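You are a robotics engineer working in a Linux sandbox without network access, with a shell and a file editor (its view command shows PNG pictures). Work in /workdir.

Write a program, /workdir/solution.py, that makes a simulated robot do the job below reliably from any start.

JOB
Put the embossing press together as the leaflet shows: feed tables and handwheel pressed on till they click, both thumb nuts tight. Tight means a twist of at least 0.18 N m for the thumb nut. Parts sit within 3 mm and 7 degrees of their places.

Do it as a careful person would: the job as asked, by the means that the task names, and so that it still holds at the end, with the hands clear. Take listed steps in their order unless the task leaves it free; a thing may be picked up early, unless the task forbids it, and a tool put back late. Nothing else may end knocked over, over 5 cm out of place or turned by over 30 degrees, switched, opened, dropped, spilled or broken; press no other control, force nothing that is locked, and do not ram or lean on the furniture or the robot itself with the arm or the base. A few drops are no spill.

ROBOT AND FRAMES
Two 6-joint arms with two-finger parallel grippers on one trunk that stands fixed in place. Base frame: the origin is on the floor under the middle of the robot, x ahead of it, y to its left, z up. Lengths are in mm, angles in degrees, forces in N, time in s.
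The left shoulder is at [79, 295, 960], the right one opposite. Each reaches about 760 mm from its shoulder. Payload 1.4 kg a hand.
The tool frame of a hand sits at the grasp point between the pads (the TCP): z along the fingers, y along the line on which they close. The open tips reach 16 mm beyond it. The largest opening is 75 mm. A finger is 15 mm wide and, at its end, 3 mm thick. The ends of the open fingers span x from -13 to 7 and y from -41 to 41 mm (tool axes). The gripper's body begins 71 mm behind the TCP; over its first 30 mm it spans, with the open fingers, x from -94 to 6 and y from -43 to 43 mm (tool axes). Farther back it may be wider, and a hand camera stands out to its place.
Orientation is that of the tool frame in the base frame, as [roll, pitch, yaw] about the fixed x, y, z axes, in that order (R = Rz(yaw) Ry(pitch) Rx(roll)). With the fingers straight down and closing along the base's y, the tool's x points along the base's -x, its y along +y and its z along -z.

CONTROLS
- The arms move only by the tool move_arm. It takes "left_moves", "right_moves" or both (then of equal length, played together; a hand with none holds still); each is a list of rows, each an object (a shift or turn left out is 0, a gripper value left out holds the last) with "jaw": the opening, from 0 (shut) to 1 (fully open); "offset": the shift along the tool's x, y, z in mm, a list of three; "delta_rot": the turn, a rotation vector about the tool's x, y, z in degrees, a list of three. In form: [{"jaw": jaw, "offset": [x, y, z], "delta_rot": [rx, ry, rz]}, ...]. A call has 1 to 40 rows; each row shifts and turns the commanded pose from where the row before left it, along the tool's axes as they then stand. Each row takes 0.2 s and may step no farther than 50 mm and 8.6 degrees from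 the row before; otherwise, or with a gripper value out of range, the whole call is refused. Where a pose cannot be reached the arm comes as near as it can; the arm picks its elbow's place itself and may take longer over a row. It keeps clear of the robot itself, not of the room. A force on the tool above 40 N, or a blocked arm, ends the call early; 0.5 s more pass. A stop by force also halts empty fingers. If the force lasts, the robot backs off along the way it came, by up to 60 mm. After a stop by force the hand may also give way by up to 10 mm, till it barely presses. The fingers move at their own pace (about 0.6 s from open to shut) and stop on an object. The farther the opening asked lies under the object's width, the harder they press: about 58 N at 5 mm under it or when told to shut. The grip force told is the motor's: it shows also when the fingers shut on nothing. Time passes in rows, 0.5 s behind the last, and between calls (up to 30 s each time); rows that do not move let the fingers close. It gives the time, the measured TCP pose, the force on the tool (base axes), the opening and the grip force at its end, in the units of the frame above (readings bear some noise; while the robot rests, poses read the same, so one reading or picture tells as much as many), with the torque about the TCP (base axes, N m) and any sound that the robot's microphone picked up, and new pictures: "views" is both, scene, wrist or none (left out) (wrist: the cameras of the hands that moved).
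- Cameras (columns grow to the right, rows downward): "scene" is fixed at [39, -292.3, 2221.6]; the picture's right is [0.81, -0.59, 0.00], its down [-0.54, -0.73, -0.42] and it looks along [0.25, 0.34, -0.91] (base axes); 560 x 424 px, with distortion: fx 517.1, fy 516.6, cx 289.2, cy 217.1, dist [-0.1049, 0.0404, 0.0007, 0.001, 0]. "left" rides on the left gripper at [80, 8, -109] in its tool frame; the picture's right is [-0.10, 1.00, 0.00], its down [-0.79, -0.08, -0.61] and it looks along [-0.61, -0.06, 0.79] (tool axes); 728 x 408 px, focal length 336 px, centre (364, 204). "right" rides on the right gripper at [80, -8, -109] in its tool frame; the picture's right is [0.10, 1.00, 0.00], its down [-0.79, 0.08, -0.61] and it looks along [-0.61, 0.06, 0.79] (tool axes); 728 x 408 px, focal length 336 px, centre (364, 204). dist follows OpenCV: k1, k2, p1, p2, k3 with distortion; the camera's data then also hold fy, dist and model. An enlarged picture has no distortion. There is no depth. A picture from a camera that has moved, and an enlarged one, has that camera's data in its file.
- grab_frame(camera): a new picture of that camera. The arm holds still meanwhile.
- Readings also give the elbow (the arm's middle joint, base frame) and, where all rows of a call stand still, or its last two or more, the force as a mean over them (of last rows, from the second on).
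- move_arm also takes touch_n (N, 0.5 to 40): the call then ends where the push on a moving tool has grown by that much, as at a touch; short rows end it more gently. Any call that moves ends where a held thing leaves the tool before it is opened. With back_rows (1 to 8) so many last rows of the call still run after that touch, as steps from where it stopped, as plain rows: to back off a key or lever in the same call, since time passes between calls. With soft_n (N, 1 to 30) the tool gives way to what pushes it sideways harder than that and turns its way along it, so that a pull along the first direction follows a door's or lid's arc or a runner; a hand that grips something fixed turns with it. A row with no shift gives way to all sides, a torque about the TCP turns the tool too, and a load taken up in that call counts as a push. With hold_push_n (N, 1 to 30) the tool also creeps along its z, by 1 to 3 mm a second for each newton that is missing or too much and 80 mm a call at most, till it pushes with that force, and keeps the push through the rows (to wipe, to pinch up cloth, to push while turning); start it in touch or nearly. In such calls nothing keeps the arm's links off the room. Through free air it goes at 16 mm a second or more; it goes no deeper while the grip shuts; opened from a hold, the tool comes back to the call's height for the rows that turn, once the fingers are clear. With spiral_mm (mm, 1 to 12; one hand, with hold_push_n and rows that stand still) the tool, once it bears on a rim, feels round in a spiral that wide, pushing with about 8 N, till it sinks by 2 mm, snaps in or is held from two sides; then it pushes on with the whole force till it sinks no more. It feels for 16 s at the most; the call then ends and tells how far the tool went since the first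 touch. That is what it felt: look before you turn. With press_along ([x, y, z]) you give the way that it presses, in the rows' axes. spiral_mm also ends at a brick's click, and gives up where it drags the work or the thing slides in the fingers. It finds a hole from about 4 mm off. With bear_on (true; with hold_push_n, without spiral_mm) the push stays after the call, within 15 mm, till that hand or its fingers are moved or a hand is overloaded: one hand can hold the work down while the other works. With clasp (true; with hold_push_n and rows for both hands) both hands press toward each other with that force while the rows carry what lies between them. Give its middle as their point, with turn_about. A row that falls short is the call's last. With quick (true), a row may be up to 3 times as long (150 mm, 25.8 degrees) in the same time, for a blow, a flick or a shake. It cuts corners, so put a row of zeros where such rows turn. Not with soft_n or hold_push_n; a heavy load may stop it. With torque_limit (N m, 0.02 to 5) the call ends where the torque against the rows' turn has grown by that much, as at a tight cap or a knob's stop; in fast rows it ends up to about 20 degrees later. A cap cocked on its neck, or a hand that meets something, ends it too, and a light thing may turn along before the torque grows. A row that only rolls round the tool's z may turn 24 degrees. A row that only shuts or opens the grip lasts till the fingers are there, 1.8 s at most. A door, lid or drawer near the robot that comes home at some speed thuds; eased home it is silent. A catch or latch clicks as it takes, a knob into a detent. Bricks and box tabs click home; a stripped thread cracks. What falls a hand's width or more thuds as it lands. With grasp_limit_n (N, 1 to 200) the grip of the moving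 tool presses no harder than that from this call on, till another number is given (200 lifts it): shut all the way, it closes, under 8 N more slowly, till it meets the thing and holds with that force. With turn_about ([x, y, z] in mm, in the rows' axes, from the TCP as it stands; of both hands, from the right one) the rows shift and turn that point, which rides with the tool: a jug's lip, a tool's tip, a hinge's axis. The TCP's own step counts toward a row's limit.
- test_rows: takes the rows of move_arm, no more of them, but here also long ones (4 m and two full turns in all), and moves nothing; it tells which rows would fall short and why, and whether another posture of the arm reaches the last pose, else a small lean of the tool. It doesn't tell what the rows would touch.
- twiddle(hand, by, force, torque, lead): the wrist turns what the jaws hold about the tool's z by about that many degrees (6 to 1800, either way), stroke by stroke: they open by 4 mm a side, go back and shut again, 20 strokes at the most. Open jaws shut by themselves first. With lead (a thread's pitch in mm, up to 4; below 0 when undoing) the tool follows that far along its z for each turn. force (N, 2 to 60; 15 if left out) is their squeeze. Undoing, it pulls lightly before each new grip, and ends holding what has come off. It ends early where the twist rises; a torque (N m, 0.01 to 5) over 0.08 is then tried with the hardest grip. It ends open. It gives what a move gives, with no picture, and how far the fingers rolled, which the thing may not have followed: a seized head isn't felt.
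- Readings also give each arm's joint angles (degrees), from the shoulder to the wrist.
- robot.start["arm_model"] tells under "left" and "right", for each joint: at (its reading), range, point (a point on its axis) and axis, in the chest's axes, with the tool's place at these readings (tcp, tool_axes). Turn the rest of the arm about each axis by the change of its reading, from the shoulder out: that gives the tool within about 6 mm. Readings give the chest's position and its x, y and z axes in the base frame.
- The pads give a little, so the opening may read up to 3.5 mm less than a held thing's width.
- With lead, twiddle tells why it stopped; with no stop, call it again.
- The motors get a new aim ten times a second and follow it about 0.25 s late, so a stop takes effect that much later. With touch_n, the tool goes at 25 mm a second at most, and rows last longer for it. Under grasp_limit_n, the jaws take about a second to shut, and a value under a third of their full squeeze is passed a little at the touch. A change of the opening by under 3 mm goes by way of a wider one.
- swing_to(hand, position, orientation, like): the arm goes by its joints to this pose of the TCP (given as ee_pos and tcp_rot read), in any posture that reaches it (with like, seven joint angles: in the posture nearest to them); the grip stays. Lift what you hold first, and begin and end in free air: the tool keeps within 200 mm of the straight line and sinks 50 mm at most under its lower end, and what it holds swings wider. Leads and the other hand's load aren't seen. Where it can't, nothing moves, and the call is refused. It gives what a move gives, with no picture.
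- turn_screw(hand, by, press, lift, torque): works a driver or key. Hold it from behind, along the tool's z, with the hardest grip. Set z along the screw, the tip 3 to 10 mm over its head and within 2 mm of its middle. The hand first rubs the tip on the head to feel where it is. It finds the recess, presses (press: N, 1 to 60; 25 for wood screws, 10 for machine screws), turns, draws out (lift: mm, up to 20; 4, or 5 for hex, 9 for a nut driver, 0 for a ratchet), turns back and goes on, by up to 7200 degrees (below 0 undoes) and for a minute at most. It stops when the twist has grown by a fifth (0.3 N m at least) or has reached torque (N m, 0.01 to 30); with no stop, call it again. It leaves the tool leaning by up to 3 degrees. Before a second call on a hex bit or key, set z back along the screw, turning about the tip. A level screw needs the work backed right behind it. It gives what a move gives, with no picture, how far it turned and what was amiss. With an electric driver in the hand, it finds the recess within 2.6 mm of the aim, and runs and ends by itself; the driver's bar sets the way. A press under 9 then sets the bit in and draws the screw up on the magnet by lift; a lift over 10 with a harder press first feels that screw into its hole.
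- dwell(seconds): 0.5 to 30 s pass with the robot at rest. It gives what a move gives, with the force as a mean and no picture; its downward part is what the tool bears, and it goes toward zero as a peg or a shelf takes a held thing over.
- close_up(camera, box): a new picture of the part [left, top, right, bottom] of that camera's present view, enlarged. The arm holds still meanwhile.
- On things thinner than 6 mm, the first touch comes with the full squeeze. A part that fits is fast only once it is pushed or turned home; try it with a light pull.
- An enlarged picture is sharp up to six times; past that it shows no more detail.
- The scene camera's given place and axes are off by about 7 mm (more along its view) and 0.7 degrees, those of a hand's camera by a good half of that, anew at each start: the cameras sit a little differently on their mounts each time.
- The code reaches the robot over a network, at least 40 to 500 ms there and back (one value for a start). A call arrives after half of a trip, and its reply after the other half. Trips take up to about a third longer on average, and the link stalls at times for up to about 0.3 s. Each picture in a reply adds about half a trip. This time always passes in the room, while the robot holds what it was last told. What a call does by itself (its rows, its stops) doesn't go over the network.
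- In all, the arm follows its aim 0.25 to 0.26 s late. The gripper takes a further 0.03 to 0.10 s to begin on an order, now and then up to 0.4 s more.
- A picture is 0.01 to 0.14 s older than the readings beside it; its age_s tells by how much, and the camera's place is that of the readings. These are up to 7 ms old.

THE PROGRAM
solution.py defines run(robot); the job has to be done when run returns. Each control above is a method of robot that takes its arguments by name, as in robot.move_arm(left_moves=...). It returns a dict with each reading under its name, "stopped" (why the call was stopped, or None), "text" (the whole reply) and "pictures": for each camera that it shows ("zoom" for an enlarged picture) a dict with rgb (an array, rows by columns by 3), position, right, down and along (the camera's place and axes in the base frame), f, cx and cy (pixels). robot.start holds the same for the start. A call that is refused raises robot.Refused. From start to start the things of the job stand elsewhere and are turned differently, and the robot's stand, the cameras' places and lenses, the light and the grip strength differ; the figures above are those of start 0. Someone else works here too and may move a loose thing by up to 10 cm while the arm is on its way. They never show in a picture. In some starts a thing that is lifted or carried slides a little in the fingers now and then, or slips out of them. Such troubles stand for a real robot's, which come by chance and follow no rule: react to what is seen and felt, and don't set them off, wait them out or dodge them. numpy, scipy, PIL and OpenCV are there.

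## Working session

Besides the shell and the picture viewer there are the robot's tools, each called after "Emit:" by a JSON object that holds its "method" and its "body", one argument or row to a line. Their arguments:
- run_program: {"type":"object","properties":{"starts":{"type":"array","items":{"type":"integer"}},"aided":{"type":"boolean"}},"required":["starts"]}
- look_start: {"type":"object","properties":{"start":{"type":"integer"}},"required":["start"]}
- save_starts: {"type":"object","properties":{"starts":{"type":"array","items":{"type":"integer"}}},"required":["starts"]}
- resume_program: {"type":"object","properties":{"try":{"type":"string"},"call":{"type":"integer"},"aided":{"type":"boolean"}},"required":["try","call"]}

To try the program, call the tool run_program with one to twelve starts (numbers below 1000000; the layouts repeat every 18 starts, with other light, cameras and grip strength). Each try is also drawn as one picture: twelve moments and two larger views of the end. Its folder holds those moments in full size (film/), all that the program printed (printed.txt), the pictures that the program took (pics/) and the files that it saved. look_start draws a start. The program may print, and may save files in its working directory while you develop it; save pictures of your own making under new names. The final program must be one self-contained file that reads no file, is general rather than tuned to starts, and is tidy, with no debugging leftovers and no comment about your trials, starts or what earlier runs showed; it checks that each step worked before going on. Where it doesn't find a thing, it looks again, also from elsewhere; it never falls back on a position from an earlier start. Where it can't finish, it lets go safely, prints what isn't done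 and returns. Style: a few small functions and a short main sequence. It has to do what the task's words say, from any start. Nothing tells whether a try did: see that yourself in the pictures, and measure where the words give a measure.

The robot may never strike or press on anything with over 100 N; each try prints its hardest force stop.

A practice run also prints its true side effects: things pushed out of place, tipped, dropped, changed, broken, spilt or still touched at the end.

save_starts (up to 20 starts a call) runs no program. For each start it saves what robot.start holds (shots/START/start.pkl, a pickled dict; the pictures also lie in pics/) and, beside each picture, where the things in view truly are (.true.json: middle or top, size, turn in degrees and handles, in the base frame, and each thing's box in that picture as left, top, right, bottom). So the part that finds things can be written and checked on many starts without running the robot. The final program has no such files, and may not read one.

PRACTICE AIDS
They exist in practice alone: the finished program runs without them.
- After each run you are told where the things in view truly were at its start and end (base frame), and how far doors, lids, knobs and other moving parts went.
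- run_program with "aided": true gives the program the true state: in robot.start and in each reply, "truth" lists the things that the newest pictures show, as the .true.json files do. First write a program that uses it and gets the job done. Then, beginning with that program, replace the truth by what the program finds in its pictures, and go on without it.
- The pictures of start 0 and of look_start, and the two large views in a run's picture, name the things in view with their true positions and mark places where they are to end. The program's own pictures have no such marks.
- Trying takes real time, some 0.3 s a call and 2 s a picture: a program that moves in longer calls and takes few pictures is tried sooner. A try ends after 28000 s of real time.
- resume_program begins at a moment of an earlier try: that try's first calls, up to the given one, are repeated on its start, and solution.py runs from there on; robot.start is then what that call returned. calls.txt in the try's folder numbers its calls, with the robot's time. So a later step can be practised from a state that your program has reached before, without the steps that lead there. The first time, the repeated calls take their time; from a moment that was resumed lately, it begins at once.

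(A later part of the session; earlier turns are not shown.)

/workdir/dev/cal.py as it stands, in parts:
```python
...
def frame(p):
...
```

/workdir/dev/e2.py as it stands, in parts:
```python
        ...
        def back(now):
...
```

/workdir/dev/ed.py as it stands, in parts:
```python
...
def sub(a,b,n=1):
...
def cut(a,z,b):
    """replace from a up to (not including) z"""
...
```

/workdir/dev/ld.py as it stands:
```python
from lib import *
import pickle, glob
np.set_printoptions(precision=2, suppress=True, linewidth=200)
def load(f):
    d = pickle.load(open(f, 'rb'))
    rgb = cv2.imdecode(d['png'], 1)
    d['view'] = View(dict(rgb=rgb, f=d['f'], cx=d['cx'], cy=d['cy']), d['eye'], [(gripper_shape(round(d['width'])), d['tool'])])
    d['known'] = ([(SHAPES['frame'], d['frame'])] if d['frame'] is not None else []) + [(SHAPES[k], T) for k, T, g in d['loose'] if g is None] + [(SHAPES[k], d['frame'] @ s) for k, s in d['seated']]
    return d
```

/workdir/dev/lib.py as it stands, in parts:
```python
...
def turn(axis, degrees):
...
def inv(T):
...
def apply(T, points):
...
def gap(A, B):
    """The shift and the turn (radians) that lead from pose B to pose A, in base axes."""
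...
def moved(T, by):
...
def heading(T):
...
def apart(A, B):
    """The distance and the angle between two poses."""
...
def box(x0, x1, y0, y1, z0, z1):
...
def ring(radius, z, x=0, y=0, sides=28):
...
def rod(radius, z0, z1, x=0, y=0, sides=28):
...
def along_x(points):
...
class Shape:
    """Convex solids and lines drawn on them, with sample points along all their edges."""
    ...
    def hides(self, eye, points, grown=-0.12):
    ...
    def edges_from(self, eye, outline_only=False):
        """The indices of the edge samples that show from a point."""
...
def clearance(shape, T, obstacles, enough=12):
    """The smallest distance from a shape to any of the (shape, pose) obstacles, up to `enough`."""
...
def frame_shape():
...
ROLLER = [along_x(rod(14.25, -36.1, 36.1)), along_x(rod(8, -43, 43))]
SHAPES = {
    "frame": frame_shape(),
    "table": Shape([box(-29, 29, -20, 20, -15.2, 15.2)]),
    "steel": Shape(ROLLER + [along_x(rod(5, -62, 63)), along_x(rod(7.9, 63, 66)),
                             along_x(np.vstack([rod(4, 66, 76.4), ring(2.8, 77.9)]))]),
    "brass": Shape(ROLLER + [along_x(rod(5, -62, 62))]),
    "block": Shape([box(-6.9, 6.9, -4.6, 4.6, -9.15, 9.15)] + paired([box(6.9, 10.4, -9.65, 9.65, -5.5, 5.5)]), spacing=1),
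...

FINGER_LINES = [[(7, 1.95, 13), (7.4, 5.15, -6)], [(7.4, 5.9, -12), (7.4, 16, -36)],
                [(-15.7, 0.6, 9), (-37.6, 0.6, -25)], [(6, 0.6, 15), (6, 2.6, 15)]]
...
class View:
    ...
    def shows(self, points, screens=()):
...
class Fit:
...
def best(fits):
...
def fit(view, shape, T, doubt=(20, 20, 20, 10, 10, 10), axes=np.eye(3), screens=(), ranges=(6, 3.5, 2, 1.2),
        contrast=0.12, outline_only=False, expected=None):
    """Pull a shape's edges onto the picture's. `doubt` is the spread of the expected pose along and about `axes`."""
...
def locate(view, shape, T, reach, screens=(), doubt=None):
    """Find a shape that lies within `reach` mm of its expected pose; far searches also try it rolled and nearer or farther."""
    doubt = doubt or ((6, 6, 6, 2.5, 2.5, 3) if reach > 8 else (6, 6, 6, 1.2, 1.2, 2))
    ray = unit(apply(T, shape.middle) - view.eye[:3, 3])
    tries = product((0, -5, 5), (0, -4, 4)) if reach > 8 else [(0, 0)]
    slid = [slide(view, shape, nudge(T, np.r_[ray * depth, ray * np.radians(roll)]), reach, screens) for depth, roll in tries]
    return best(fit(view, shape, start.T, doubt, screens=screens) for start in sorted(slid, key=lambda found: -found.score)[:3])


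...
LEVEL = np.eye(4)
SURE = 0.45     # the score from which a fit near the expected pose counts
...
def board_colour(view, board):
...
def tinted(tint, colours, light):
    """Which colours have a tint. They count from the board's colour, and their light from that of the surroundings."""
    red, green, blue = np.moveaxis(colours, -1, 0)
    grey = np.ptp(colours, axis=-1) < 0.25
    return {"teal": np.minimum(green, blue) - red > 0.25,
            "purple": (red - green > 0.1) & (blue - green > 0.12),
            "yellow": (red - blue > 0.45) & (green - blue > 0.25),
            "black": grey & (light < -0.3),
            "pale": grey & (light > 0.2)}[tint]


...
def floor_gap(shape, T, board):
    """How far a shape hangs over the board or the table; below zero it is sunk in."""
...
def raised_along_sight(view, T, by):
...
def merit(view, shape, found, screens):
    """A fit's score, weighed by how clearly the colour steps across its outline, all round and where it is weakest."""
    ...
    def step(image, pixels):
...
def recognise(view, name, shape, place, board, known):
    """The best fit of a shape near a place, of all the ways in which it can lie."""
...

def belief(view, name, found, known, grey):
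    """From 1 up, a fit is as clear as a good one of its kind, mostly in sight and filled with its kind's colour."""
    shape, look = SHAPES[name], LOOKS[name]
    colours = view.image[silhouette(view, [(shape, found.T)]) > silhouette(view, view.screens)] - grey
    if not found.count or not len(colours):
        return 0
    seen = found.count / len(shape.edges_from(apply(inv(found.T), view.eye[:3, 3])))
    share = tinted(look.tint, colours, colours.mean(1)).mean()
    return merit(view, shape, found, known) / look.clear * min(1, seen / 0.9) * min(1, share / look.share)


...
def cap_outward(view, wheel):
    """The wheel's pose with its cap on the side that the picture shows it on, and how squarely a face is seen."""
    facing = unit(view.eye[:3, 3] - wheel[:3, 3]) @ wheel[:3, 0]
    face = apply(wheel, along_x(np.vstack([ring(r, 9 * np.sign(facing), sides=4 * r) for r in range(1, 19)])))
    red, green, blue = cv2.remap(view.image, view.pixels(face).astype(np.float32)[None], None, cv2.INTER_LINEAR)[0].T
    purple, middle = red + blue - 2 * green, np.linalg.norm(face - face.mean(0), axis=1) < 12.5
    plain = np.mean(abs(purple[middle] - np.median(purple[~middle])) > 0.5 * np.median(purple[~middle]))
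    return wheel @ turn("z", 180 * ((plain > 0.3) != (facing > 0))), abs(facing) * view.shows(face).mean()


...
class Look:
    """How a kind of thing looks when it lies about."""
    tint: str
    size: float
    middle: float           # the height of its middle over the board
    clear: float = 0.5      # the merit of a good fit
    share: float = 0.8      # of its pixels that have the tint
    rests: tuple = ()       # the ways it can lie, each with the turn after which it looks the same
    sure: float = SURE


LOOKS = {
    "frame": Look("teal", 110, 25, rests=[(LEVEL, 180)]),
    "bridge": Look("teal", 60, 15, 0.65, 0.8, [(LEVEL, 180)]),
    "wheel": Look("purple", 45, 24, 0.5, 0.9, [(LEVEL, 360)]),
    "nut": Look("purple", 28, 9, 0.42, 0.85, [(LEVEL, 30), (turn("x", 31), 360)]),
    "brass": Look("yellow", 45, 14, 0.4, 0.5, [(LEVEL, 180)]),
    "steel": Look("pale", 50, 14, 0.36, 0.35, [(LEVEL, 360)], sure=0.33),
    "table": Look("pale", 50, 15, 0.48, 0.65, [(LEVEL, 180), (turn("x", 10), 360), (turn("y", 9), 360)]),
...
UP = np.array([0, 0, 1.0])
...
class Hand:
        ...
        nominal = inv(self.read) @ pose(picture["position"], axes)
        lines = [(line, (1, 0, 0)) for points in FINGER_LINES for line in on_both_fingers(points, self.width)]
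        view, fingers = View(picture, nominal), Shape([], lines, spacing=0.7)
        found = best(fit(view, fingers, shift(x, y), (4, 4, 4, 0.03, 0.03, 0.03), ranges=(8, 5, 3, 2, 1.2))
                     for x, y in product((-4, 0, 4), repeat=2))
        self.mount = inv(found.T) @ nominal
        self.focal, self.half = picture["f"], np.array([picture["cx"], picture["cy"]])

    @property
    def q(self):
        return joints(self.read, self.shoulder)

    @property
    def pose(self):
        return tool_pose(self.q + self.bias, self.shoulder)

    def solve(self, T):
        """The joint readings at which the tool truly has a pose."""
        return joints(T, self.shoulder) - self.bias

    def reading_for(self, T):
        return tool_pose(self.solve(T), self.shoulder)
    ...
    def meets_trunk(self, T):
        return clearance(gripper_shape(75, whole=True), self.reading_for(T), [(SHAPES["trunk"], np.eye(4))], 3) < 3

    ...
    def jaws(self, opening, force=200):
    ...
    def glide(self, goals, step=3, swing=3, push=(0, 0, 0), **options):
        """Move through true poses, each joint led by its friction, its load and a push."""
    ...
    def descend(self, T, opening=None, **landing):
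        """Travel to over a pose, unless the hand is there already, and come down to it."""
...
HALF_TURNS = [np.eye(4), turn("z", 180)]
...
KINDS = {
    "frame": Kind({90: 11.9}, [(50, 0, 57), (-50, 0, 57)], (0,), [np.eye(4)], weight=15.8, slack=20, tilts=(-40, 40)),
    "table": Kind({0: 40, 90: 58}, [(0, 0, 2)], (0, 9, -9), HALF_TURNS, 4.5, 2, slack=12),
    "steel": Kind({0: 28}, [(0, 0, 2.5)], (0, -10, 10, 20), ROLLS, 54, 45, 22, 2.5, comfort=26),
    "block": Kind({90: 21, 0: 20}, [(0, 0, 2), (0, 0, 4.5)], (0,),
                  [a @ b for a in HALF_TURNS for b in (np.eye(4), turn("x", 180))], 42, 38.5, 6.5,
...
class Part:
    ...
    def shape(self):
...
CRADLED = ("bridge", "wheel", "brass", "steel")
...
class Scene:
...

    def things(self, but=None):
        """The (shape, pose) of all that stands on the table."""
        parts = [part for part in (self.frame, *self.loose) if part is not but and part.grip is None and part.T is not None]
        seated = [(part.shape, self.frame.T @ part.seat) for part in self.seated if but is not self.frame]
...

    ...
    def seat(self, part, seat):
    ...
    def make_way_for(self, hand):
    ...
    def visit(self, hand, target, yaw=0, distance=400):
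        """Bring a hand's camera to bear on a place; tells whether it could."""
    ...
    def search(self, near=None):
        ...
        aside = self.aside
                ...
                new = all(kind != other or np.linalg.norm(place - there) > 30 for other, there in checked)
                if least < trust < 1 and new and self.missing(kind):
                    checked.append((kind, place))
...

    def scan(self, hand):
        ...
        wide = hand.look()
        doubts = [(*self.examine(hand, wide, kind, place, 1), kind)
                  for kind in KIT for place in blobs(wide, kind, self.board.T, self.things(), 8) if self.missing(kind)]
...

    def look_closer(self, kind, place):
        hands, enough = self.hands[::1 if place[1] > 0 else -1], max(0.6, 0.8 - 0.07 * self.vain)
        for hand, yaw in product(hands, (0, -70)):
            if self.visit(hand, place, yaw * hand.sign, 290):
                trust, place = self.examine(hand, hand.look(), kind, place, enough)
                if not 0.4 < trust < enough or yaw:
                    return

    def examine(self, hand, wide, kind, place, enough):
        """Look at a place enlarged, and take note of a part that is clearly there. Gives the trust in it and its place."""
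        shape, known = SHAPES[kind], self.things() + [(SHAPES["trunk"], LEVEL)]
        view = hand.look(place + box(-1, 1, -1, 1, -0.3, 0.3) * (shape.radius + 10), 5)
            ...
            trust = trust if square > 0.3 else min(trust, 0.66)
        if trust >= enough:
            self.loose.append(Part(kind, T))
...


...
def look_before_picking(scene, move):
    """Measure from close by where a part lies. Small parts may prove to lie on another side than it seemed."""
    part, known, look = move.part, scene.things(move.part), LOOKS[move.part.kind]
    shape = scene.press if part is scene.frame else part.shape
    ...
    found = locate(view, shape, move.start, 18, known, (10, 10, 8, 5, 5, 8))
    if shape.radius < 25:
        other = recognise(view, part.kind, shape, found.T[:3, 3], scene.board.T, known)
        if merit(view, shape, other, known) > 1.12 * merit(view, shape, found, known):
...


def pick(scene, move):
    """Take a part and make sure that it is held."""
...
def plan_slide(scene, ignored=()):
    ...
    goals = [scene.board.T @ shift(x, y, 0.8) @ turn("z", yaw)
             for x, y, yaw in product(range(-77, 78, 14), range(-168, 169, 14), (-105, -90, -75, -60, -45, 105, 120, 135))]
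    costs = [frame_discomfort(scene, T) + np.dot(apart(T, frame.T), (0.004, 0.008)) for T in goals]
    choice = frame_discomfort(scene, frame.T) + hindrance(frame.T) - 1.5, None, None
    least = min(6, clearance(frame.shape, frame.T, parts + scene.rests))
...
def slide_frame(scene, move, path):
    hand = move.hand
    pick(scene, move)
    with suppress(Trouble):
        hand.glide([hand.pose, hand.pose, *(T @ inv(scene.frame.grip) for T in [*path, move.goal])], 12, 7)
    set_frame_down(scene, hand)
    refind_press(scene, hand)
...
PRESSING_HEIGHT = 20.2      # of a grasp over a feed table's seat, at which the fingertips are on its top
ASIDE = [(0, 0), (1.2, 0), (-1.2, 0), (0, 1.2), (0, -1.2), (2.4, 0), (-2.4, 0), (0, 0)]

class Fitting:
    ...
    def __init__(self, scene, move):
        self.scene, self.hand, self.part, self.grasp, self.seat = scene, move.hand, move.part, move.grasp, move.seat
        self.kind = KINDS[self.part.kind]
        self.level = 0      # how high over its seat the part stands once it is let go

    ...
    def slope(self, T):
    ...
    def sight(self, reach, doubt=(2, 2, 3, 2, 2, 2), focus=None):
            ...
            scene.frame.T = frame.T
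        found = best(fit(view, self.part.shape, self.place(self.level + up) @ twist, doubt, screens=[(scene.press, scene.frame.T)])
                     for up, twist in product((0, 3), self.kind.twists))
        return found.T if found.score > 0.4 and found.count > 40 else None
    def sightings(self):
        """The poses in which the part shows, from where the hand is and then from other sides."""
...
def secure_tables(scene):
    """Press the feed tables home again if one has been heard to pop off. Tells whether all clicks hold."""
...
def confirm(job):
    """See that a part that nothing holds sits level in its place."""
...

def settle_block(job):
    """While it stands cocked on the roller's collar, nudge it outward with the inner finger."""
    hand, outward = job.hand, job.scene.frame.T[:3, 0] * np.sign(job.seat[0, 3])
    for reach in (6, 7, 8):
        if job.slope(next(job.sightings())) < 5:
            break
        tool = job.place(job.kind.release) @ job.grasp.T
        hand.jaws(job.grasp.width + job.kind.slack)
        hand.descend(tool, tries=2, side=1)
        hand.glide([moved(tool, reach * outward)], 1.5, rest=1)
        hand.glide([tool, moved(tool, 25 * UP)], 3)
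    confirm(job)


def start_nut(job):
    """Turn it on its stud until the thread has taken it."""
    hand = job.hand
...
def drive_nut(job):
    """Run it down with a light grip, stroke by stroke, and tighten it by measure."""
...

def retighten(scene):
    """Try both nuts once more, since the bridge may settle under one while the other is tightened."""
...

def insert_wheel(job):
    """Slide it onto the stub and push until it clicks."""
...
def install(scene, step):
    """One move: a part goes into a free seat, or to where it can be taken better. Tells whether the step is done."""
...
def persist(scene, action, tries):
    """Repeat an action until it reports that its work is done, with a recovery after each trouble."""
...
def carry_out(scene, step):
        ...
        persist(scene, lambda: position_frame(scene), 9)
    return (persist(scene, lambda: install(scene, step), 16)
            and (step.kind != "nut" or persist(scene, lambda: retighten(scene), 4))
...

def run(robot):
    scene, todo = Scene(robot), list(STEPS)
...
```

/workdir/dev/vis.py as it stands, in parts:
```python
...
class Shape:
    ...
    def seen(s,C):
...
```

View /workdir/dev/a.png

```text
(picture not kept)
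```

```bash
cd /workdir; awk '/#6[0-9][0-9] SEATED bridge/,/RETIGHTEN/' runs/023_start228/log.txt | grep -E "PICK|locate nut|recognise nut|TROUBLE|have nut|held width|!!" | cut -c1-200 | head -50
```

```text
  1152 #688 PICK nut right cost 6.0 w27 tilt0 skew0 from [ 291.7 -191.9  776.5 -106.7   19.8] to [397.4 -27.7 861.6 -42.7   0.5] SEAT
  1164 #694 locate nut 18 0.39 167 moved [ 0.1  4.7 -6.8 -0.5  4.4 -2.6] true[286.0, -198.0, 774.0] y142.0 t0 err[ 5.8 10.8 -5.3] o177_l_nut 0.2s
  1164 #694 recognise nut [ 291.8 -187.2  769.8] -> 0.73 174 [ 291.5 -188.2  771.9    9.2    1.3] true[286.0, -198.0, 774.0] y142.0 t0 err[ 5.5  9.8 -4.1] o178_r_nut 0.4s
  1164 #694 TROUBLE the nut lies otherwise than it seemed | look_before_picking < pick < install < watched
  1174 #700    have nut [ 290.2 -190.4  774.9 -110.8    1.3]
  1174 #700    have nut [ 228.9 -169.   770.9  -78.2   29.7]
  1174 #700 PICK nut right cost 0.9 w27 tilt0 skew0 from [ 290.2 -190.4  774.9 -140.8    1.3] to [396.7 -28.9 862.4 -42.6   0.3] SEAT
  1184 #705 locate nut 18 0.75 167 moved [ 0.7 -0.2 -2.5 -1.2  1.2  0.2] true[286.0, -198.0, 774.0] y142.0 t0 err[ 4.9  7.4 -3.6] o180_l_nut 0.2s
  1184 #705 recognise nut [ 290.9 -190.6  772.4] -> 0.75 167 [ 290.8 -190.6  772.4    9.9    0.6] true[286.0, -198.0, 774.0] y142.0 t0 err[ 4.8  7.4 -3.6] o181_r_nut 0.4s
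  1189 #707    held width 25.8 grip [-0.9  0.  -0.7  0.   0.   0. ] q [ 26.6  23.1 126.2  32.8   2.6  -9.9]
  1414 #780    !! stopped stopped in row 30 (right hand): the held thing left the tool; the commanded pose is now the measured one
  1452 #808 PICK nut left cost 4.0 w27 tilt20 skew0 from [ 228.9 -169.   770.9 -166.3   29.7] to [253.6 183.5 774.8 167.5   0. ] STAGE
  1485 #815 locate nut 18 0.38 153 moved [ 1.4 -2.3  1.3 -1.3 -0.  -0.8] true[226.0, -174.0, 770.0] y59.0 t30 err[4.3 2.7 2.1] o207_l_nut 0.3s
  1485 #815 recognise nut [ 230.3 -171.3  772.2] -> 0.44 160 [ 229.8 -171.2  772.6  -77.6   28.5] true[226.0, -174.0, 770.0] y59.0 t30 err[3.8 2.8 2.5] o208_r_nut 0.5s
  1485 #815 TROUBLE the nut is not where it was | look_before_picking < pick < install < watched
  1505 #827 recognise nut [ 230.3 -167.9  775. ] -> 0.82 153 [ 230.8 -169.   768.3 -106.2   27.8] true[226.0, -174.0, 770.0] y59.0 t30 err[ 4.8  5.  -1.8] o211_r_nut 0.5s
  1505 #827    have nut [ 229.5 -169.1  770.8 -106.2   27.8]
  1505 #827 PICK nut left cost 4.1 w27 tilt20 skew0 from [ 229.5 -169.1  770.8   13.6   27.8] to [253.6 183.5 774.8 -27.6   0. ] STAGE
  1534 #834 locate nut 18 0.53 146 moved [ 0.8 -3.2  1.5 -0.3 -1.6 -1.4] true[226.0, -174.0, 770.0] y59.0 t30 err[4.3 1.7 2.3] o212_l_nut 0.2s
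  1534 #834 recognise nut [ 230.3 -172.3  772.4] -> 0.51 153 [ 232.1 -172.1  770.7  -78.1   32.7] true[226.0, -174.0, 770.0] y59.0 t30 err[6.1 1.9 0.7] o213_r_nut 0.4s
  1534 #834 TROUBLE the nut is not where it was | look_before_picking < pick < install < watched
  1555 #846 recognise nut [ 230.3 -167.8  775. ] -> 0.82 146 [ 231.  -169.3  768.2 -106.5   28.2] true[226.0, -174.0, 770.0] y59.0 t30 err[ 5.   4.7 -1.9] o216_r_nut 0.6s
  1555 #846    have nut [ 229.7 -169.3  770.8 -106.5   28.2]
  1555 #846 PICK nut left cost 4.2 w27 tilt20 skew0 from [ 229.7 -169.3  770.8   13.4   28.2] to [253.6 183.5 774.8 -27.7   0. ] STAGE
  1585 #853 locate nut 18 0.46 153 moved [ 0.9 -3.   1.3 -0.1 -1.5 -1.2] true[226.0, -174.0, 770.0] y59.0 t30 err[4.6 1.7 2.1] o217_l_nut 0.2s
  1585 #853 recognise nut [ 230.6 -172.3  772.1] -> 0.47 153 [ 231.9 -172.2  771.   -78.6   33.6] true[226.0, -174.0, 770.0] y59.0 t30 err[5.9 1.8 1. ] o218_r_nut 0.4s
  1585 #853 TROUBLE the nut is not where it was | look_before_picking < pick < install < watched
  1606 #865 recognise nut [ 230.3 -167.8  775. ] -> 0.84 108 [ 230.8 -168.5  769.5  -76.4   30.7] true[226.0, -174.0, 770.0] y59.0 t30 err[ 4.8  5.5 -0.6] o221_r_nut 0.6s
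  1606 #865    have nut [ 230.1 -168.6  770.9  -76.4   30.7]
  1606 #865 PICK nut right cost 4.3 w27 tilt30 skew0 from [ 230.1 -168.6  770.9   13.4   30.7] to [263.1 -80.3 774.8 107.1   0. ] STAGE
  1625 #870 locate nut 18 0.77 146 moved [ 0.2  0.7 -3.5 -0.2  0.6 -0.3] true[226.0, -174.0, 770.0] y59.0 t30 err[ 4.3  6.1 -2.7] o222_l_nut 0.2s
  1625 #870 recognise nut [ 230.3 -167.9  767.4] -> 0.72 146 [ 228.7 -168.2  770.2  -46.9   27.2] true[226.0, -174.0, 770.0] y59.0 t30 err[2.7 5.8 0. ] o223_r_nut 0.4s
  1630 #872    held width 26.3 grip [-1.5  0.   1.   0.   0.   0. ] q [ 32.6  15.5 138.   28.3   2.4  21.9]
  1649 #882 PICK nut left cost 0.8 w27 tilt0 skew0 from [263.1 -80.3 774.8 -72.9   0. ] to [343.   58.8 862.2  47.1   0.3] SEAT
  1669 #890 locate nut 18 0.66 167 moved [ 0.  -4.2  0.6 -0.5  0.1 -3.5] true[262.0, -88.0, 774.0] y147.0 t0 err[ 1.2  3.5 -0.6] o224_l_nut 0.3s
  1669 #890 recognise nut [263.2 -84.5 775.4] -> 0.66 167 [263.2 -84.5 775.5  13.7   0.5] true[262.0, -88.0, 774.0] y147.0 t0 err[ 1.2  3.5 -0.6] o225_r_nut 0.4s
  1674 #892    held width 26.7 grip [ 1.4  0.  -0.4  0.   0.   0. ] q [-64.6  55.3  67.7  54.    3.2  13.7]
```

```bash
cd /workdir/runs; python3 ../dev/m.py /workdir/dev/a.png 3 0.66 023_start228/o207*.jpg 023_start228/o212*.jpg 023_start228/o222*.jpg; cd ..; awk '/#148 plan_slide 0/,/#292 plan_slide/' runs/023_start234/log.txt | grep -E "PICK|locate table|TROUBLE|have table|held width|!!|land|gauge" | cut -c1-200 | head -50
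```

```text
   200 #148 PICK table left cost 2.0 w58 tilt-10 skew0 from [302.6 326.5 778.7 -84.3  11.4] to [ 505.1  119.8  794.9 -104.4    0.6] SEAT
   213 #152     land left [ 1.3  0.1  1.7 -0.1 -0.3 -0.2]
   213 #153 locate table 18 0.75 211 moved [ 2.2 -2.5 -2.3 -0.2  0.5  0.4] true[315.0, 322.0, 779.0] y96.0 t10 err[-10.2   1.9  -2.6] o093_l_table 0.3s
   216 #154     land left [ 1.1  0.6  0.4  0.  -0.2  0.2]
   217 #155    held width 57.0 grip [-1.8  0.  -0.3  0.   0.   0. ] q [  4.4   5.7 148.    3.2  -2.   -4.5]
   232 #164     land left [ 0.1  0.4  1.5 -0.  -0.   0. ]
   232 #165   gauge table grip moved [ 0.1 -0.2 -0.3 -0.1 -0.1 -0.1] in seat axes [-1.   0.7 16.4 -0.1  0.   0.1] relerr[-0.1  0.6 -3.3] w 57.0
   234 #166     land left [-0.2 -0.3 -0.9 -0.1 -0.1  0. ]
   234 #167   gauge table grip moved [ 0.   0.  -0.  -0.  -0.1  0. ] in seat axes [-0.5  0.   7.7 -0.   0.  -0. ] relerr[ 0.4 -0.1 -3.1] w 57.0
   236 #168    !! heard: snap
   241 #171 PICK table left cost 3.1 w40 tilt-20 skew0 from [362.5 139.3 781.  -96.    0.7] to [ 432.5  134.6  795.  -104.4    0.4] SEAT
   251 #176     land left [ 0.9  0.3  1.4 -0.1 -0.3  0.1]
   251 #177 locate table 18 0.62 199 moved [-11.4   4.8   0.2   0.7   1.3   1.3] true[364.0, 161.0, 781.0] y-94.0 t0 err[-12.9 -16.9   0.2] o097_l_table 0.2s
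   254 #178     land left [ 0.1 -0.   0.4 -0.2 -0.  -0.3]
   255 #179    held width 39.4 grip [-0.4  0.  -0.9  0.   0.   0. ] q [-25.9  24.9 118.7  28.5  17.   64.1]
   267 #188     land left [ -0.1   3.9 -33.4   0.4   1.5  -0.7]
   267 #188 TROUBLE the left hand is held up | land < descend < approach < install < watched
   278 #194     land left [ 1.1 -0.4  2.  -0.1 -0.3 -0.1]
   292 #203    have table [348.4 213.1 780.6 -14.1   0. ]
   292 #203 PICK table left cost 2.9 w40 tilt-20 skew0 from [348.4 213.1 780.6 -14.1   0. ] to [ 432.3  137.8  794.1 -104.6    0.4] SEAT
   301 #207     land left [ 0.7 -0.1  1.2 -0.  -0.4 -0. ]
   301 #208 locate table 18 0.51 199 moved [-0.   0.1 -1.4  0.6  0.2 -0.4] true[341.0, 217.0, 781.0] y-15.0 t0 err[ 7.4 -3.8 -1.8] o100_l_table 0.3s
   304 #209     land left [ 0.4 -0.6  0.8 -0.2 -0.   0. ]
   305 #210    held width 39.2 grip [-1.1  0.  -0.8  0.   0.   0. ] q [-17.8  14.7 135.9   7.1  -2.8  -6.1]
   318 #219     land left [ -1.4   2.9 -32.    0.5   1.3  -1. ]
   318 #219 TROUBLE the left hand is held up | land < descend < approach < install < watched
   329 #225     land left [ 1.7  0.4  1.3 -0.1 -0.2  0. ]
   342 #234    have table [349.7 -94.8 780.6 -59.7   0. ]
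   342 #234 PICK table left cost 2.9 w40 tilt-20 skew0 from [349.7 -94.8 780.6 -59.7   0. ] to [ 432.7  139.1  795.2 -104.4    0.5] SEAT
   349 #238     land left [1.2 1.3 0.6 0.1 0.1 0.2]
   349 #239 locate table 18 0.51 199 moved [-3.1  2.7  3.   0.3 -0.6  0.3] true[349.0, -74.0, 781.0] y-60.0 t0 err[ -2.3 -18.2   2.7] o103_l_table 0.2s
   349 #239 TROUBLE the table is not where it was | look_before_picking < pick < install < watched
   367 #251    have table [338.  -71.4 780.8 -58.9   0.4]
   367 #251 PICK table left cost 2.9 w40 tilt-20 skew0 from [338.  -71.4 780.8 -58.9   0.4] to [ 433.2  140.5  795.  -104.2    0.6] SEAT
   383 #257     land left [ 0.6  0.5  0.5  0.1 -0.  -0.1]
   383 #258 locate table 18 0.88 199 moved [ 0.3 -5.5  2.5  0.2  0.7 -0.3] true[349.0, -74.0, 781.0] y-60.0 t0 err[-10.7  -2.9   2.4] o107_l_table 0.2s
   386 #259     land left [ 0.7  0.5  0.1  0.1 -0.3  0.3]
   387 #260    held width 38.9 grip [ 0.2  0.  -0.5  0.   0.   0. ] q [-53.9  44.   86.3  27.8   1.3   1.9]
   400 #269     land left [ 0.9  0.4  2.4  0.2 -0.2 -0. ]
   400 #270   gauge table grip moved [-0.5 -0.1  0.7 -0.5 -1.9 -0.4] in seat axes [-2.8 -0.3 15.   0.1 -1.7  0.8] relerr[ 0.7 -0.1 -2.7] w 38.9
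   402 #271     land left [-0.2 -0.5 -0.2 -0.2  0.2  0.2]
   402 #272   gauge table grip moved [-0.1 -0.   0.2 -0.3  0.  -0. ] in seat axes [-0.4  0.2  7.1  0.3  0.2 -0.1] relerr[ 1.3 -0.  -3.6] w 38.9
   410 #277     land left [ 0.5  0.7 -0.4  0.2 -0.2  0.1]
   410 #278   gauge table grip moved [-0.1  0.   0.  -0.1 -0.1 -0.1] in seat axes [ 0.1 -0.5  7.1 -0.1 -0.2  0. ] relerr[ 0.8 -1.  -3.6] w 38.9
   415 #281     land left [ 0.4  0.2 -0.2  0.1 -0.1  0.2]
   415 #282   gauge table grip moved [ 0. -0. -0. -0.  0.  0.] in seat axes [-0.9 -0.1  7.4  0.  -0.1 -0.1] relerr[ 0.7 -0.4 -3.3] w 38.9
   423 #287     land left [ 0.4  0.2  1.  -0.   0.1 -0.2]
   423 #288   gauge table grip moved [-0.1 -0.   0.1 -0.1  0.   0. ] in seat axes [ 1.4 -0.5  5.9  0.1  0.   0.1] relerr[ 0.8 -0.3 -2.9] w 38.9
   425 #289    !! heard: snap
```

View /workdir/dev/a.png

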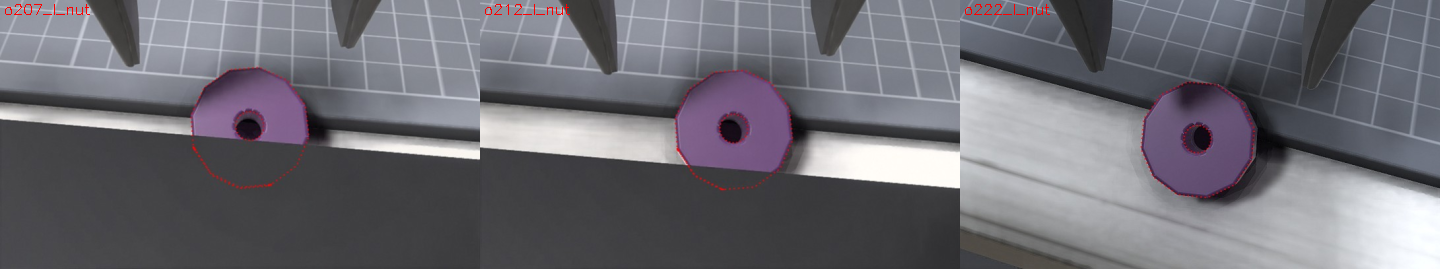

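```bash
cd /workdir; awk '/#179    held width/,/#194     land/' runs/023_start234/log.txt | cut -c1-220; awk '/#260    held width/,/#270   gauge/' runs/023_start234/log.txt | cut -c1-220; sed -n '180,190p;261,270p' runs/023_start234/calls.txt | cut -c1-250; cd runs/023_start234; ls o098* o101* o108* o109*|grep jpg;  python3 ../../dev/m.py /workdir/dev/a.png 2 0.9 o098*.jpg o101*.jpg o108*.jpg o109*.jpg
```

```text
   255 #179    held width 39.4 grip [-0.4  0.  -0.9  0.   0.   0. ] q [-25.9  24.9 118.7  28.5  17.   64.1]
   262 #184 locate frame 18 0.64 685 moved [-0.6  4.8 -1.3  0.6  0.4  0.3] true[478.0, 127.0, 814.0] y-105.0 t0 err[-10.    3.3   0.3] o098_l_frame 0.3s
   267 #188     land left [ -0.1   3.9 -33.4   0.4   1.5  -0.7]
   267 #188 TROUBLE the left hand is held up | land < descend < approach < install < watched
   278 #194     land left [ 1.1 -0.4  2.  -0.1 -0.3 -0.1]
   387 #260    held width 38.9 grip [ 0.2  0.  -0.5  0.   0.   0. ] q [-53.9  44.   86.3  27.8   1.3   1.9]
   394 #265 locate frame 18 0.74 720 moved [-1.1 -1.7 -0.5 -0.1  0.1 -0.1] true[478.0, 127.0, 814.0] y-105.0 t0 err[-10.    2.9   1. ] o108_l_frame 0.4s
   400 #269     land left [ 0.9  0.4  2.4  0.2 -0.2 -0. ]
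   400 #270 locate frame 18 0.73 704 moved [-1.6 -4.3 -0.3 -0.3 -0.  -0.2] true[478.0, 127.0, 814.0] y-105.0 t0 err[-11.6  -1.3   0.8] o109_l_frame 0.4s
   400 #270   gauge table grip moved [-0.5 -0.1  0.7 -0.5 -1.9 -0.4] in seat axes [-2.8 -0.3 15.   0.1 -1.7  0.8] relerr[ 0.7 -0.1 -2.7] w 38.9
180 256.7 s move_arm
181 258.7 s move_arm
182 260.7 s move_arm
183 261.5 s swing_to
184 261.6 s close_up
185 262.8 s move_arm
186 263.7 s swing_to
187 265.3 s move_arm
188 267.3 s move_arm
189 268.5 s dwell
190 270.1 s move_arm
261 388.6 s move_arm
262 390.7 s move_arm
263 393.5 s move_arm
264 394.3 s swing_to
265 394.4 s close_up
266 395.7 s move_arm
267 396.5 s swing_to
268 397.9 s move_arm
269 399.7 s move_arm
270 399.9 s close_up
o098_l_frame.jpg
o101_l_frame.jpg
o108_l_frame.jpg
o109_l_frame.jpg
```

View /workdir/dev/a.png

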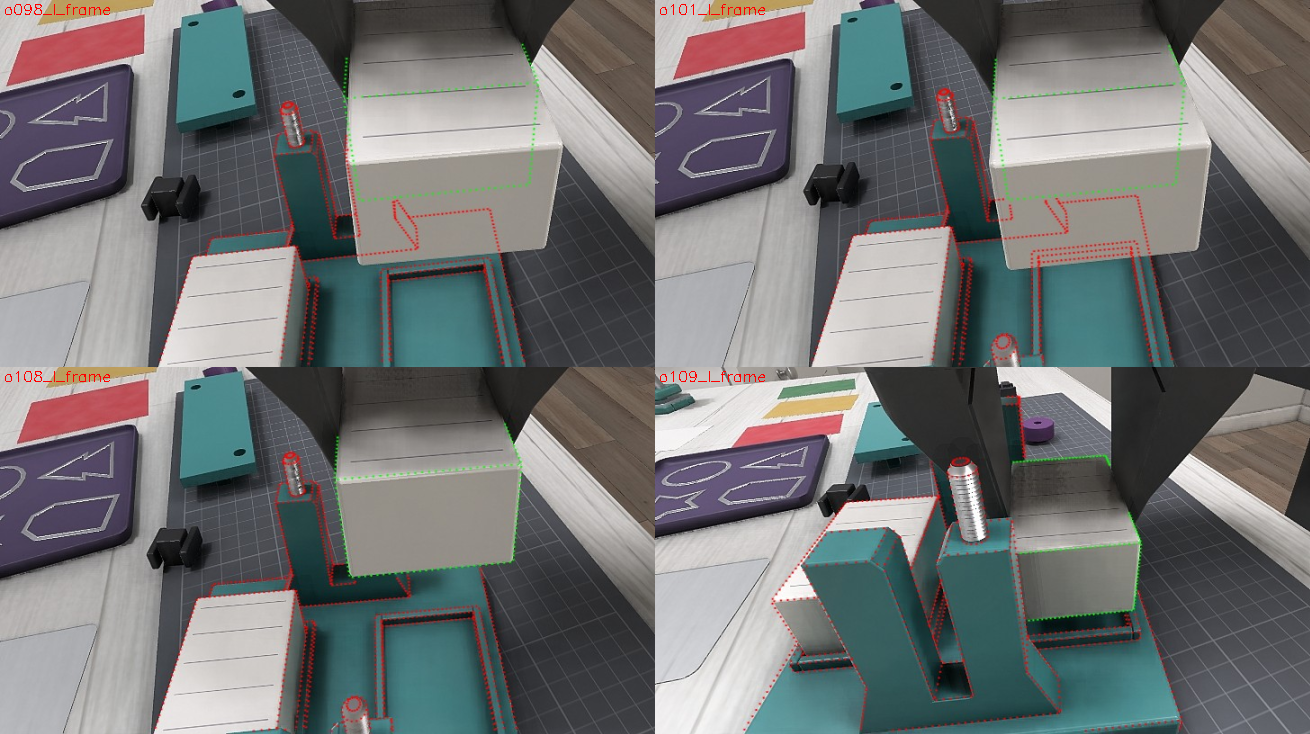

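```bash
cd /workdir; cp -r src dev/src_023; cat dev/ed.py; cat > /tmp/p.py <<'E'
import sys; sys.path.insert(0,'/workdir/dev')
from ed import *
# stub
sub('''SHAPES = {
    "frame": frame_shape(),''','''STUB = [along_x(rod(7.9, 63, 66)), along_x(np.vstack([rod(4, 66, 76.4), ring(2.8, 77.9)]))]
SHAPES = {
    "frame": frame_shape(),''')
sub('''    "steel": Shape(ROLLER + [along_x(rod(5, -62, 63)), along_x(rod(7.9, 63, 66)),
                             along_x(np.vstack([rod(4, 66, 76.4), ring(2.8, 77.9)]))]),
''','''    "steel": Shape(ROLLER + [along_x(rod(5, -62, 63))] + STUB),
    "stub": Shape(STUB),
''')
sub('''def belief(view''','''def in_sight(view, shape, found):
    """The share of a fitted shape's edges that nothing hides."""
    return found.count / len(shape.edges_from(apply(inv(found.T), view.eye[:3, 3])))


def belief(view''')
sub('''    seen = found.count / len(shape.edges_from(apply(inv(found.T), view.eye[:3, 3])))
    share = tinted(look.tint, colours, colours.mean(1)).mean()
''','''    seen, share = in_sight(view, shape, found), tinted(look.tint, colours, colours.mean(1)).mean()
''')
sub('''    """The wheel's pose with its cap on the side that the picture shows it on, and how squarely a face is seen."""''',
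'''    """The wheel's pose with its cap on the side that the picture shows it on, and whether that is plain to see."""''')
sub('''(facing > 0))), abs(facing) * view.shows(face).mean()
''','''(facing > 0))), abs(facing) * view.shows(face).mean() > 0.3


def stub_outward(view, roller):
    """The steel roller's pose with its stub at the end that the picture shows it on, and whether that is plain to see."""
    stub, ends, evidence = SHAPES["stub"], [roller, roller @ turn("z", 180)], []
    for T in ends:
        barrel = [(SHAPES["brass"], T)]
        found = fit(view, stub, T, (1.5, 1, 1, 1, 1, 1), T[:3, :3], barrel, (3.5, 2, 1.2))
        evidence.append(merit(view, stub, found, barrel) * in_sight(view, stub, found))
    return ends[np.argmax(evidence)], np.ptp(evidence) > 0.09
''')
sub('''    sure: float = SURE
''','''    sure: float = SURE
    ends: Callable = None   # tells which way round it lies
''')
sub('''"bridge": Look("teal", 60, 15, 0.65, 0.8,''','''"bridge": Look("teal", 60, 15, 0.55, 0.7,''')
sub('''0.5, 0.9, [(LEVEL, 360)]),''','''0.5, 0.9, [(LEVEL, 360)], ends=cap_outward),''')
sub('''[(LEVEL, 360)], sure=0.33),''','''[(LEVEL, 360)], sure=0.33, ends=stub_outward),''')
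sub('''"teal": np.minimum(green, blue) - red > 0.25''','''"teal": np.minimum(green, blue) - red > 0.21''')
cut('''        shape, known = SHAPES[kind], self.things() + [(SHAPES["trunk"], LEVEL)]''','''        if trust >= enough:''','''        shape, known, ends = SHAPES[kind], self.things() + [TRUNK], LOOKS[kind].ends
        view = hand.look(place + box(-1, 1, -1, 1, -0.3, 0.3) * (shape.radius + 10), 5)
        found = recognise(view, kind, shape, place, self.board.T, known)
        T, plain = ends(view, found.T) if ends else (found.T, True)
        hanging = floor_gap(shape, T, self.board.T)
        T = raised_along_sight(view, T, -hanging)
        if abs(hanging) > 22 or clearance(shape, T, self.things(), 1) < -3:
            return 0, place
        trust = min(belief(view, kind, found, known, board_colour(wide, self.board.T)), np.inf if plain else 0.66)
''')
sub('''FINGER_LINES =''','''TRUNK = SHAPES["trunk"], np.eye(4)

FINGER_LINES =''')
sub('''[(SHAPES["trunk"], np.eye(4))], 3) < 3''','''[TRUNK], 3) < 3''')
sub('''    def things(self, but=None):''','''    @property
    def enough(self):
        """The trust that a part needs when it is seen from close by. It sinks with every search that fails."""
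        return max(0.6, 0.8 - 0.07 * self.vain)

    def things(self, but=None):''')
sub('''self.examine(hand, wide, kind, place, 1), kind)''','''self.examine(hand, wide, kind, place, self.enough + 0.2), kind)''')
sub('''        hands, enough = self.hands[::1 if place[1] > 0 else -1], max(0.6, 0.8 - 0.07 * self.vain)
        for hand, yaw in product(hands, (0, -70)):
            if self.visit(hand, place, yaw * hand.sign, 290):
                trust, place = self.examine(hand, hand.look(), kind, place, enough)
                if not 0.4 < trust < enough or yaw:
''','''        for hand, yaw in product(self.hands[::1 if place[1] > 0 else -1], (0, -70)):
            if self.visit(hand, place, yaw * hand.sign + self.aside, 290):
                trust, place = self.examine(hand, hand.look(), kind, place, self.enough)
                if not 0.4 < trust < self.enough or yaw:
''')
sub('''if least < trust < 1 and new''','''if least < trust < self.enough + 0.2 and new''')
sub('''    """Measure from close by where a part lies. Small parts may prove to lie on another side than it seemed."""
    part, known, look = move.part, scene.things(move.part), LOOKS[move.part.kind]''','''    """Measure from close by where a part lies. One that has no cradle may prove to lie otherwise than it seemed."""
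    part, known, look = move.part, scene.things(move.part) + [TRUNK], LOOKS[move.part.kind]''')
sub('''    if shape.radius < 25:
        other''','''    if part.kind not in ("frame", *CRADLED):
        other''')
# slide
sub('''product(range(-77, 78, 14), range(-168, 169, 14), (-105, -90, -75, -60, -45, 105, 120, 135))]
''','''product(range(-77, 78, 14), range(-168, 169, 14), (-105, -90, -75, -60, -45, 105, 120, 135))]
    goals = [T for T in goals if np.dot(apart(T, frame.T), (1, 2)) > 24]
''')
sub('''    hand = move.hand
    pick(scene, move)
    with suppress(Trouble):
        hand.glide([hand.pose, hand.pose, *(T @ inv(scene.frame.grip) for T in [*path, move.goal])], 12, 7)
''','''    """Lead the frame along a path, and on by as much as its friction has held it back."""
    hand = move.hand
    pick(scene, move)
    tools = [T @ inv(scene.frame.grip) for T in [*path, move.goal]]
    with suppress(Trouble):
        hand.glide([hand.pose, hand.pose, *tools[:-1]], 12, 7)
        beyond = gap(tools[-1], hand.pose)[:3].clip(-15, 15) * [0.7, 0.7, 0]
        hand.glide([moved(T, beyond) for T in tools[-2:]], 12, 7)
''')
# nut
sub('''        self.kind = KINDS[self.part.kind]
''','''        self.kind, self.surroundings = KINDS[self.part.kind], scene.press
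''')
sub('''doubt, screens=[(scene.press, scene.frame.T)])
                     for up''','''doubt, screens=screens)
                     for up''')
sub('''        found = best(fit(view, self.part.shape, self.place(self.level + up)''','''        screens = [(self.surroundings, scene.frame.T)]
        found = best(fit(view, self.part.shape, self.place(self.level + up)''')
cut('''def retighten(scene):''','''def insert_wheel''','''def retighten(job):
    """Try the first nut once more, since the bridge may settle under it while the other is tightened."""
    job.scene.make_way_for(job.hand)
    job.scene.visit(job.hand, job.place(0)[:3, 3], 0, 260)
    drive_nut(job)
    return True


''')
cut('''    return (persist(scene, lambda: install(scene, step), 16)''','''def run(robot)''','''    if not persist(scene, lambda: install(scene, step), 16):
        return False
    if step.kind == "nut" and not persist(scene, lambda: retighten(scene.done[-2]), 3):
        print("The first thumb nut could not be tried again.")
    return persist(scene, lambda: secure_tables(scene), 3)


''')
# block
cut('''def settle_block(job):''','''def start_nut''','''def settle_block(job):
    """While it stands cocked on the steel roller's collar, nudge it outward or draw the roller from under it."""
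    hand, outward = job.hand, job.scene.frame.T[:3, 0] * np.sign(job.seat[0, 3])
    for opening, lower, reach in SETTLING:
        if job.slope(next(job.sightings())) < 5:
            break
        tool = job.place(job.kind.release) @ job.grasp.T
        low = moved(tool, -lower * UP)
        hand.jaws(opening)
        hand.descend(tool, tries=2, side=1)
        hand.glide([low, moved(low, reach * outward)], 1.5, rest=1)
        hand.glide([moved(tool, min(reach, 0) * outward + up * UP) for up in (0, 25)], 3)
    confirm(job)


''')
sub('''ASIDE = [''','''# Strokes of the inner finger against a block's flange or on the roller's barrel: opening, depth and outward reach.
SETTLING = [(28, 0, 6), (50, 7, -6), (28, 0, 7), (28, 1, 8), (50, 9, -8), (28, 1, 8), (28, 2, 9)]
ASIDE = [''')
E
python3 /tmp/p.py; cat src/[0-9]*.py > dev/lib.py; cd dev; cat > u4.py <<'E'
from ld import *
import sys
for r in sys.argv[1:]:
  for f in sorted(glob.glob(f'/workdir/runs/{r}_start*/o*_l_table.pkl')):
    d=load(f); v=d['view']; sh=SHAPES['table']
    known=[x for x in d['known'] if x[0] is not sh or apart(x[1],d['start'])[0]>20]+[TRUNK]
    a=locate(v,sh,d['start'],18,known,(10,10,8,5,5,8)); b=recognise(v,'table',sh,a.T[:3,3],d['board'],known)
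    ma,mb=merit(v,sh,a,known),merit(v,sh,b,known)
    if mb>1.05*ma or ma<0.4: print(f[-25:-4],f'{a.score:.2f} {ma:.2f} | {b.score:.2f} {mb:.2f}', np.round(min((apart(b.T@s,a.T) for s in HALF_TURNS),key=lambda x:x[1]),1))
  for f in sorted(glob.glob(f'/workdir/runs/{r}_start*/o*_r_steel.pkl')):
    d=load(f)
    if d['score']>0.5:
        T,p=stub_outward(d['view'],d['items'][0]); print(f[-19:-12],round(heading(T)),p,end='; ')
E
python3 u4.py 022 023
```

```text
import glob
def sub(a,b,n=1):
    hits=[f for f in sorted(glob.glob('/workdir/src/*.py')) if a in open(f).read()]
    assert len(hits)==1 and open(hits[0]).read().count(a)==n,(a[:80],hits)
    s=open(hits[0]).read(); open(hits[0],'w').write(s.replace(a,b))
def cut(a,z,b):
    """replace from a up to (not including) z"""
    hits=[f for f in sorted(glob.glob('/workdir/src/*.py')) if a in open(f).read()]
    assert len(hits)==1,(a,hits); s=open(hits[0]).read(); assert s.count(a)==1,a
    i=s.index(a); j=s.index(z,i+1) if z else len(s); open(hits[0],'w').write(s[:i]+b+s[j:])
00/o015 -89 True; 01/o015 -89 True; 05/o021 -89 True; 07/o024 -90 True; 08/o022 -91 True; 12/o017 -92 True; 13/o015 -90 True; 16/o021 -91 True; 17/o022 91 False; 17/o066 -89 True; 17/o068 -90 False; 20/o017 -90 True; 22/o018 -89 True; 22/o059 -89 True; 22/o063 -89 True; 22/o067 -89 True; 22/o071 -89 True; 22/o075 -89 True; 22/o079 -89 True; 22/o083 -89 True; 22/o087 -89 True; 24/o023 -91 True; start226/o063_l_table 0.64 0.38 | 0.64 0.38 [0.  0.1]
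start234/o097_l_table 0.62 0.34 | 0.86 0.77 [16.6  2.4]
start234/o100_l_table 0.51 0.26 | 0.88 0.83 [18.5  0.7]
start234/o103_l_table 0.51 0.20 | 0.65 0.21 [18.8  4.3]
26/o015 -93 True; 27/o016 -89 True; 28/o020 -89 True; 29/o022 -91 True; 30/o018 -91 True; 31/o027 -90 True; 32/o023 -87 True; 33/o015 -89 True; 34/o022 -90 True; 36/o020 -89 True; 37/o015 -91 True; 41/o021 -90 True; 
```

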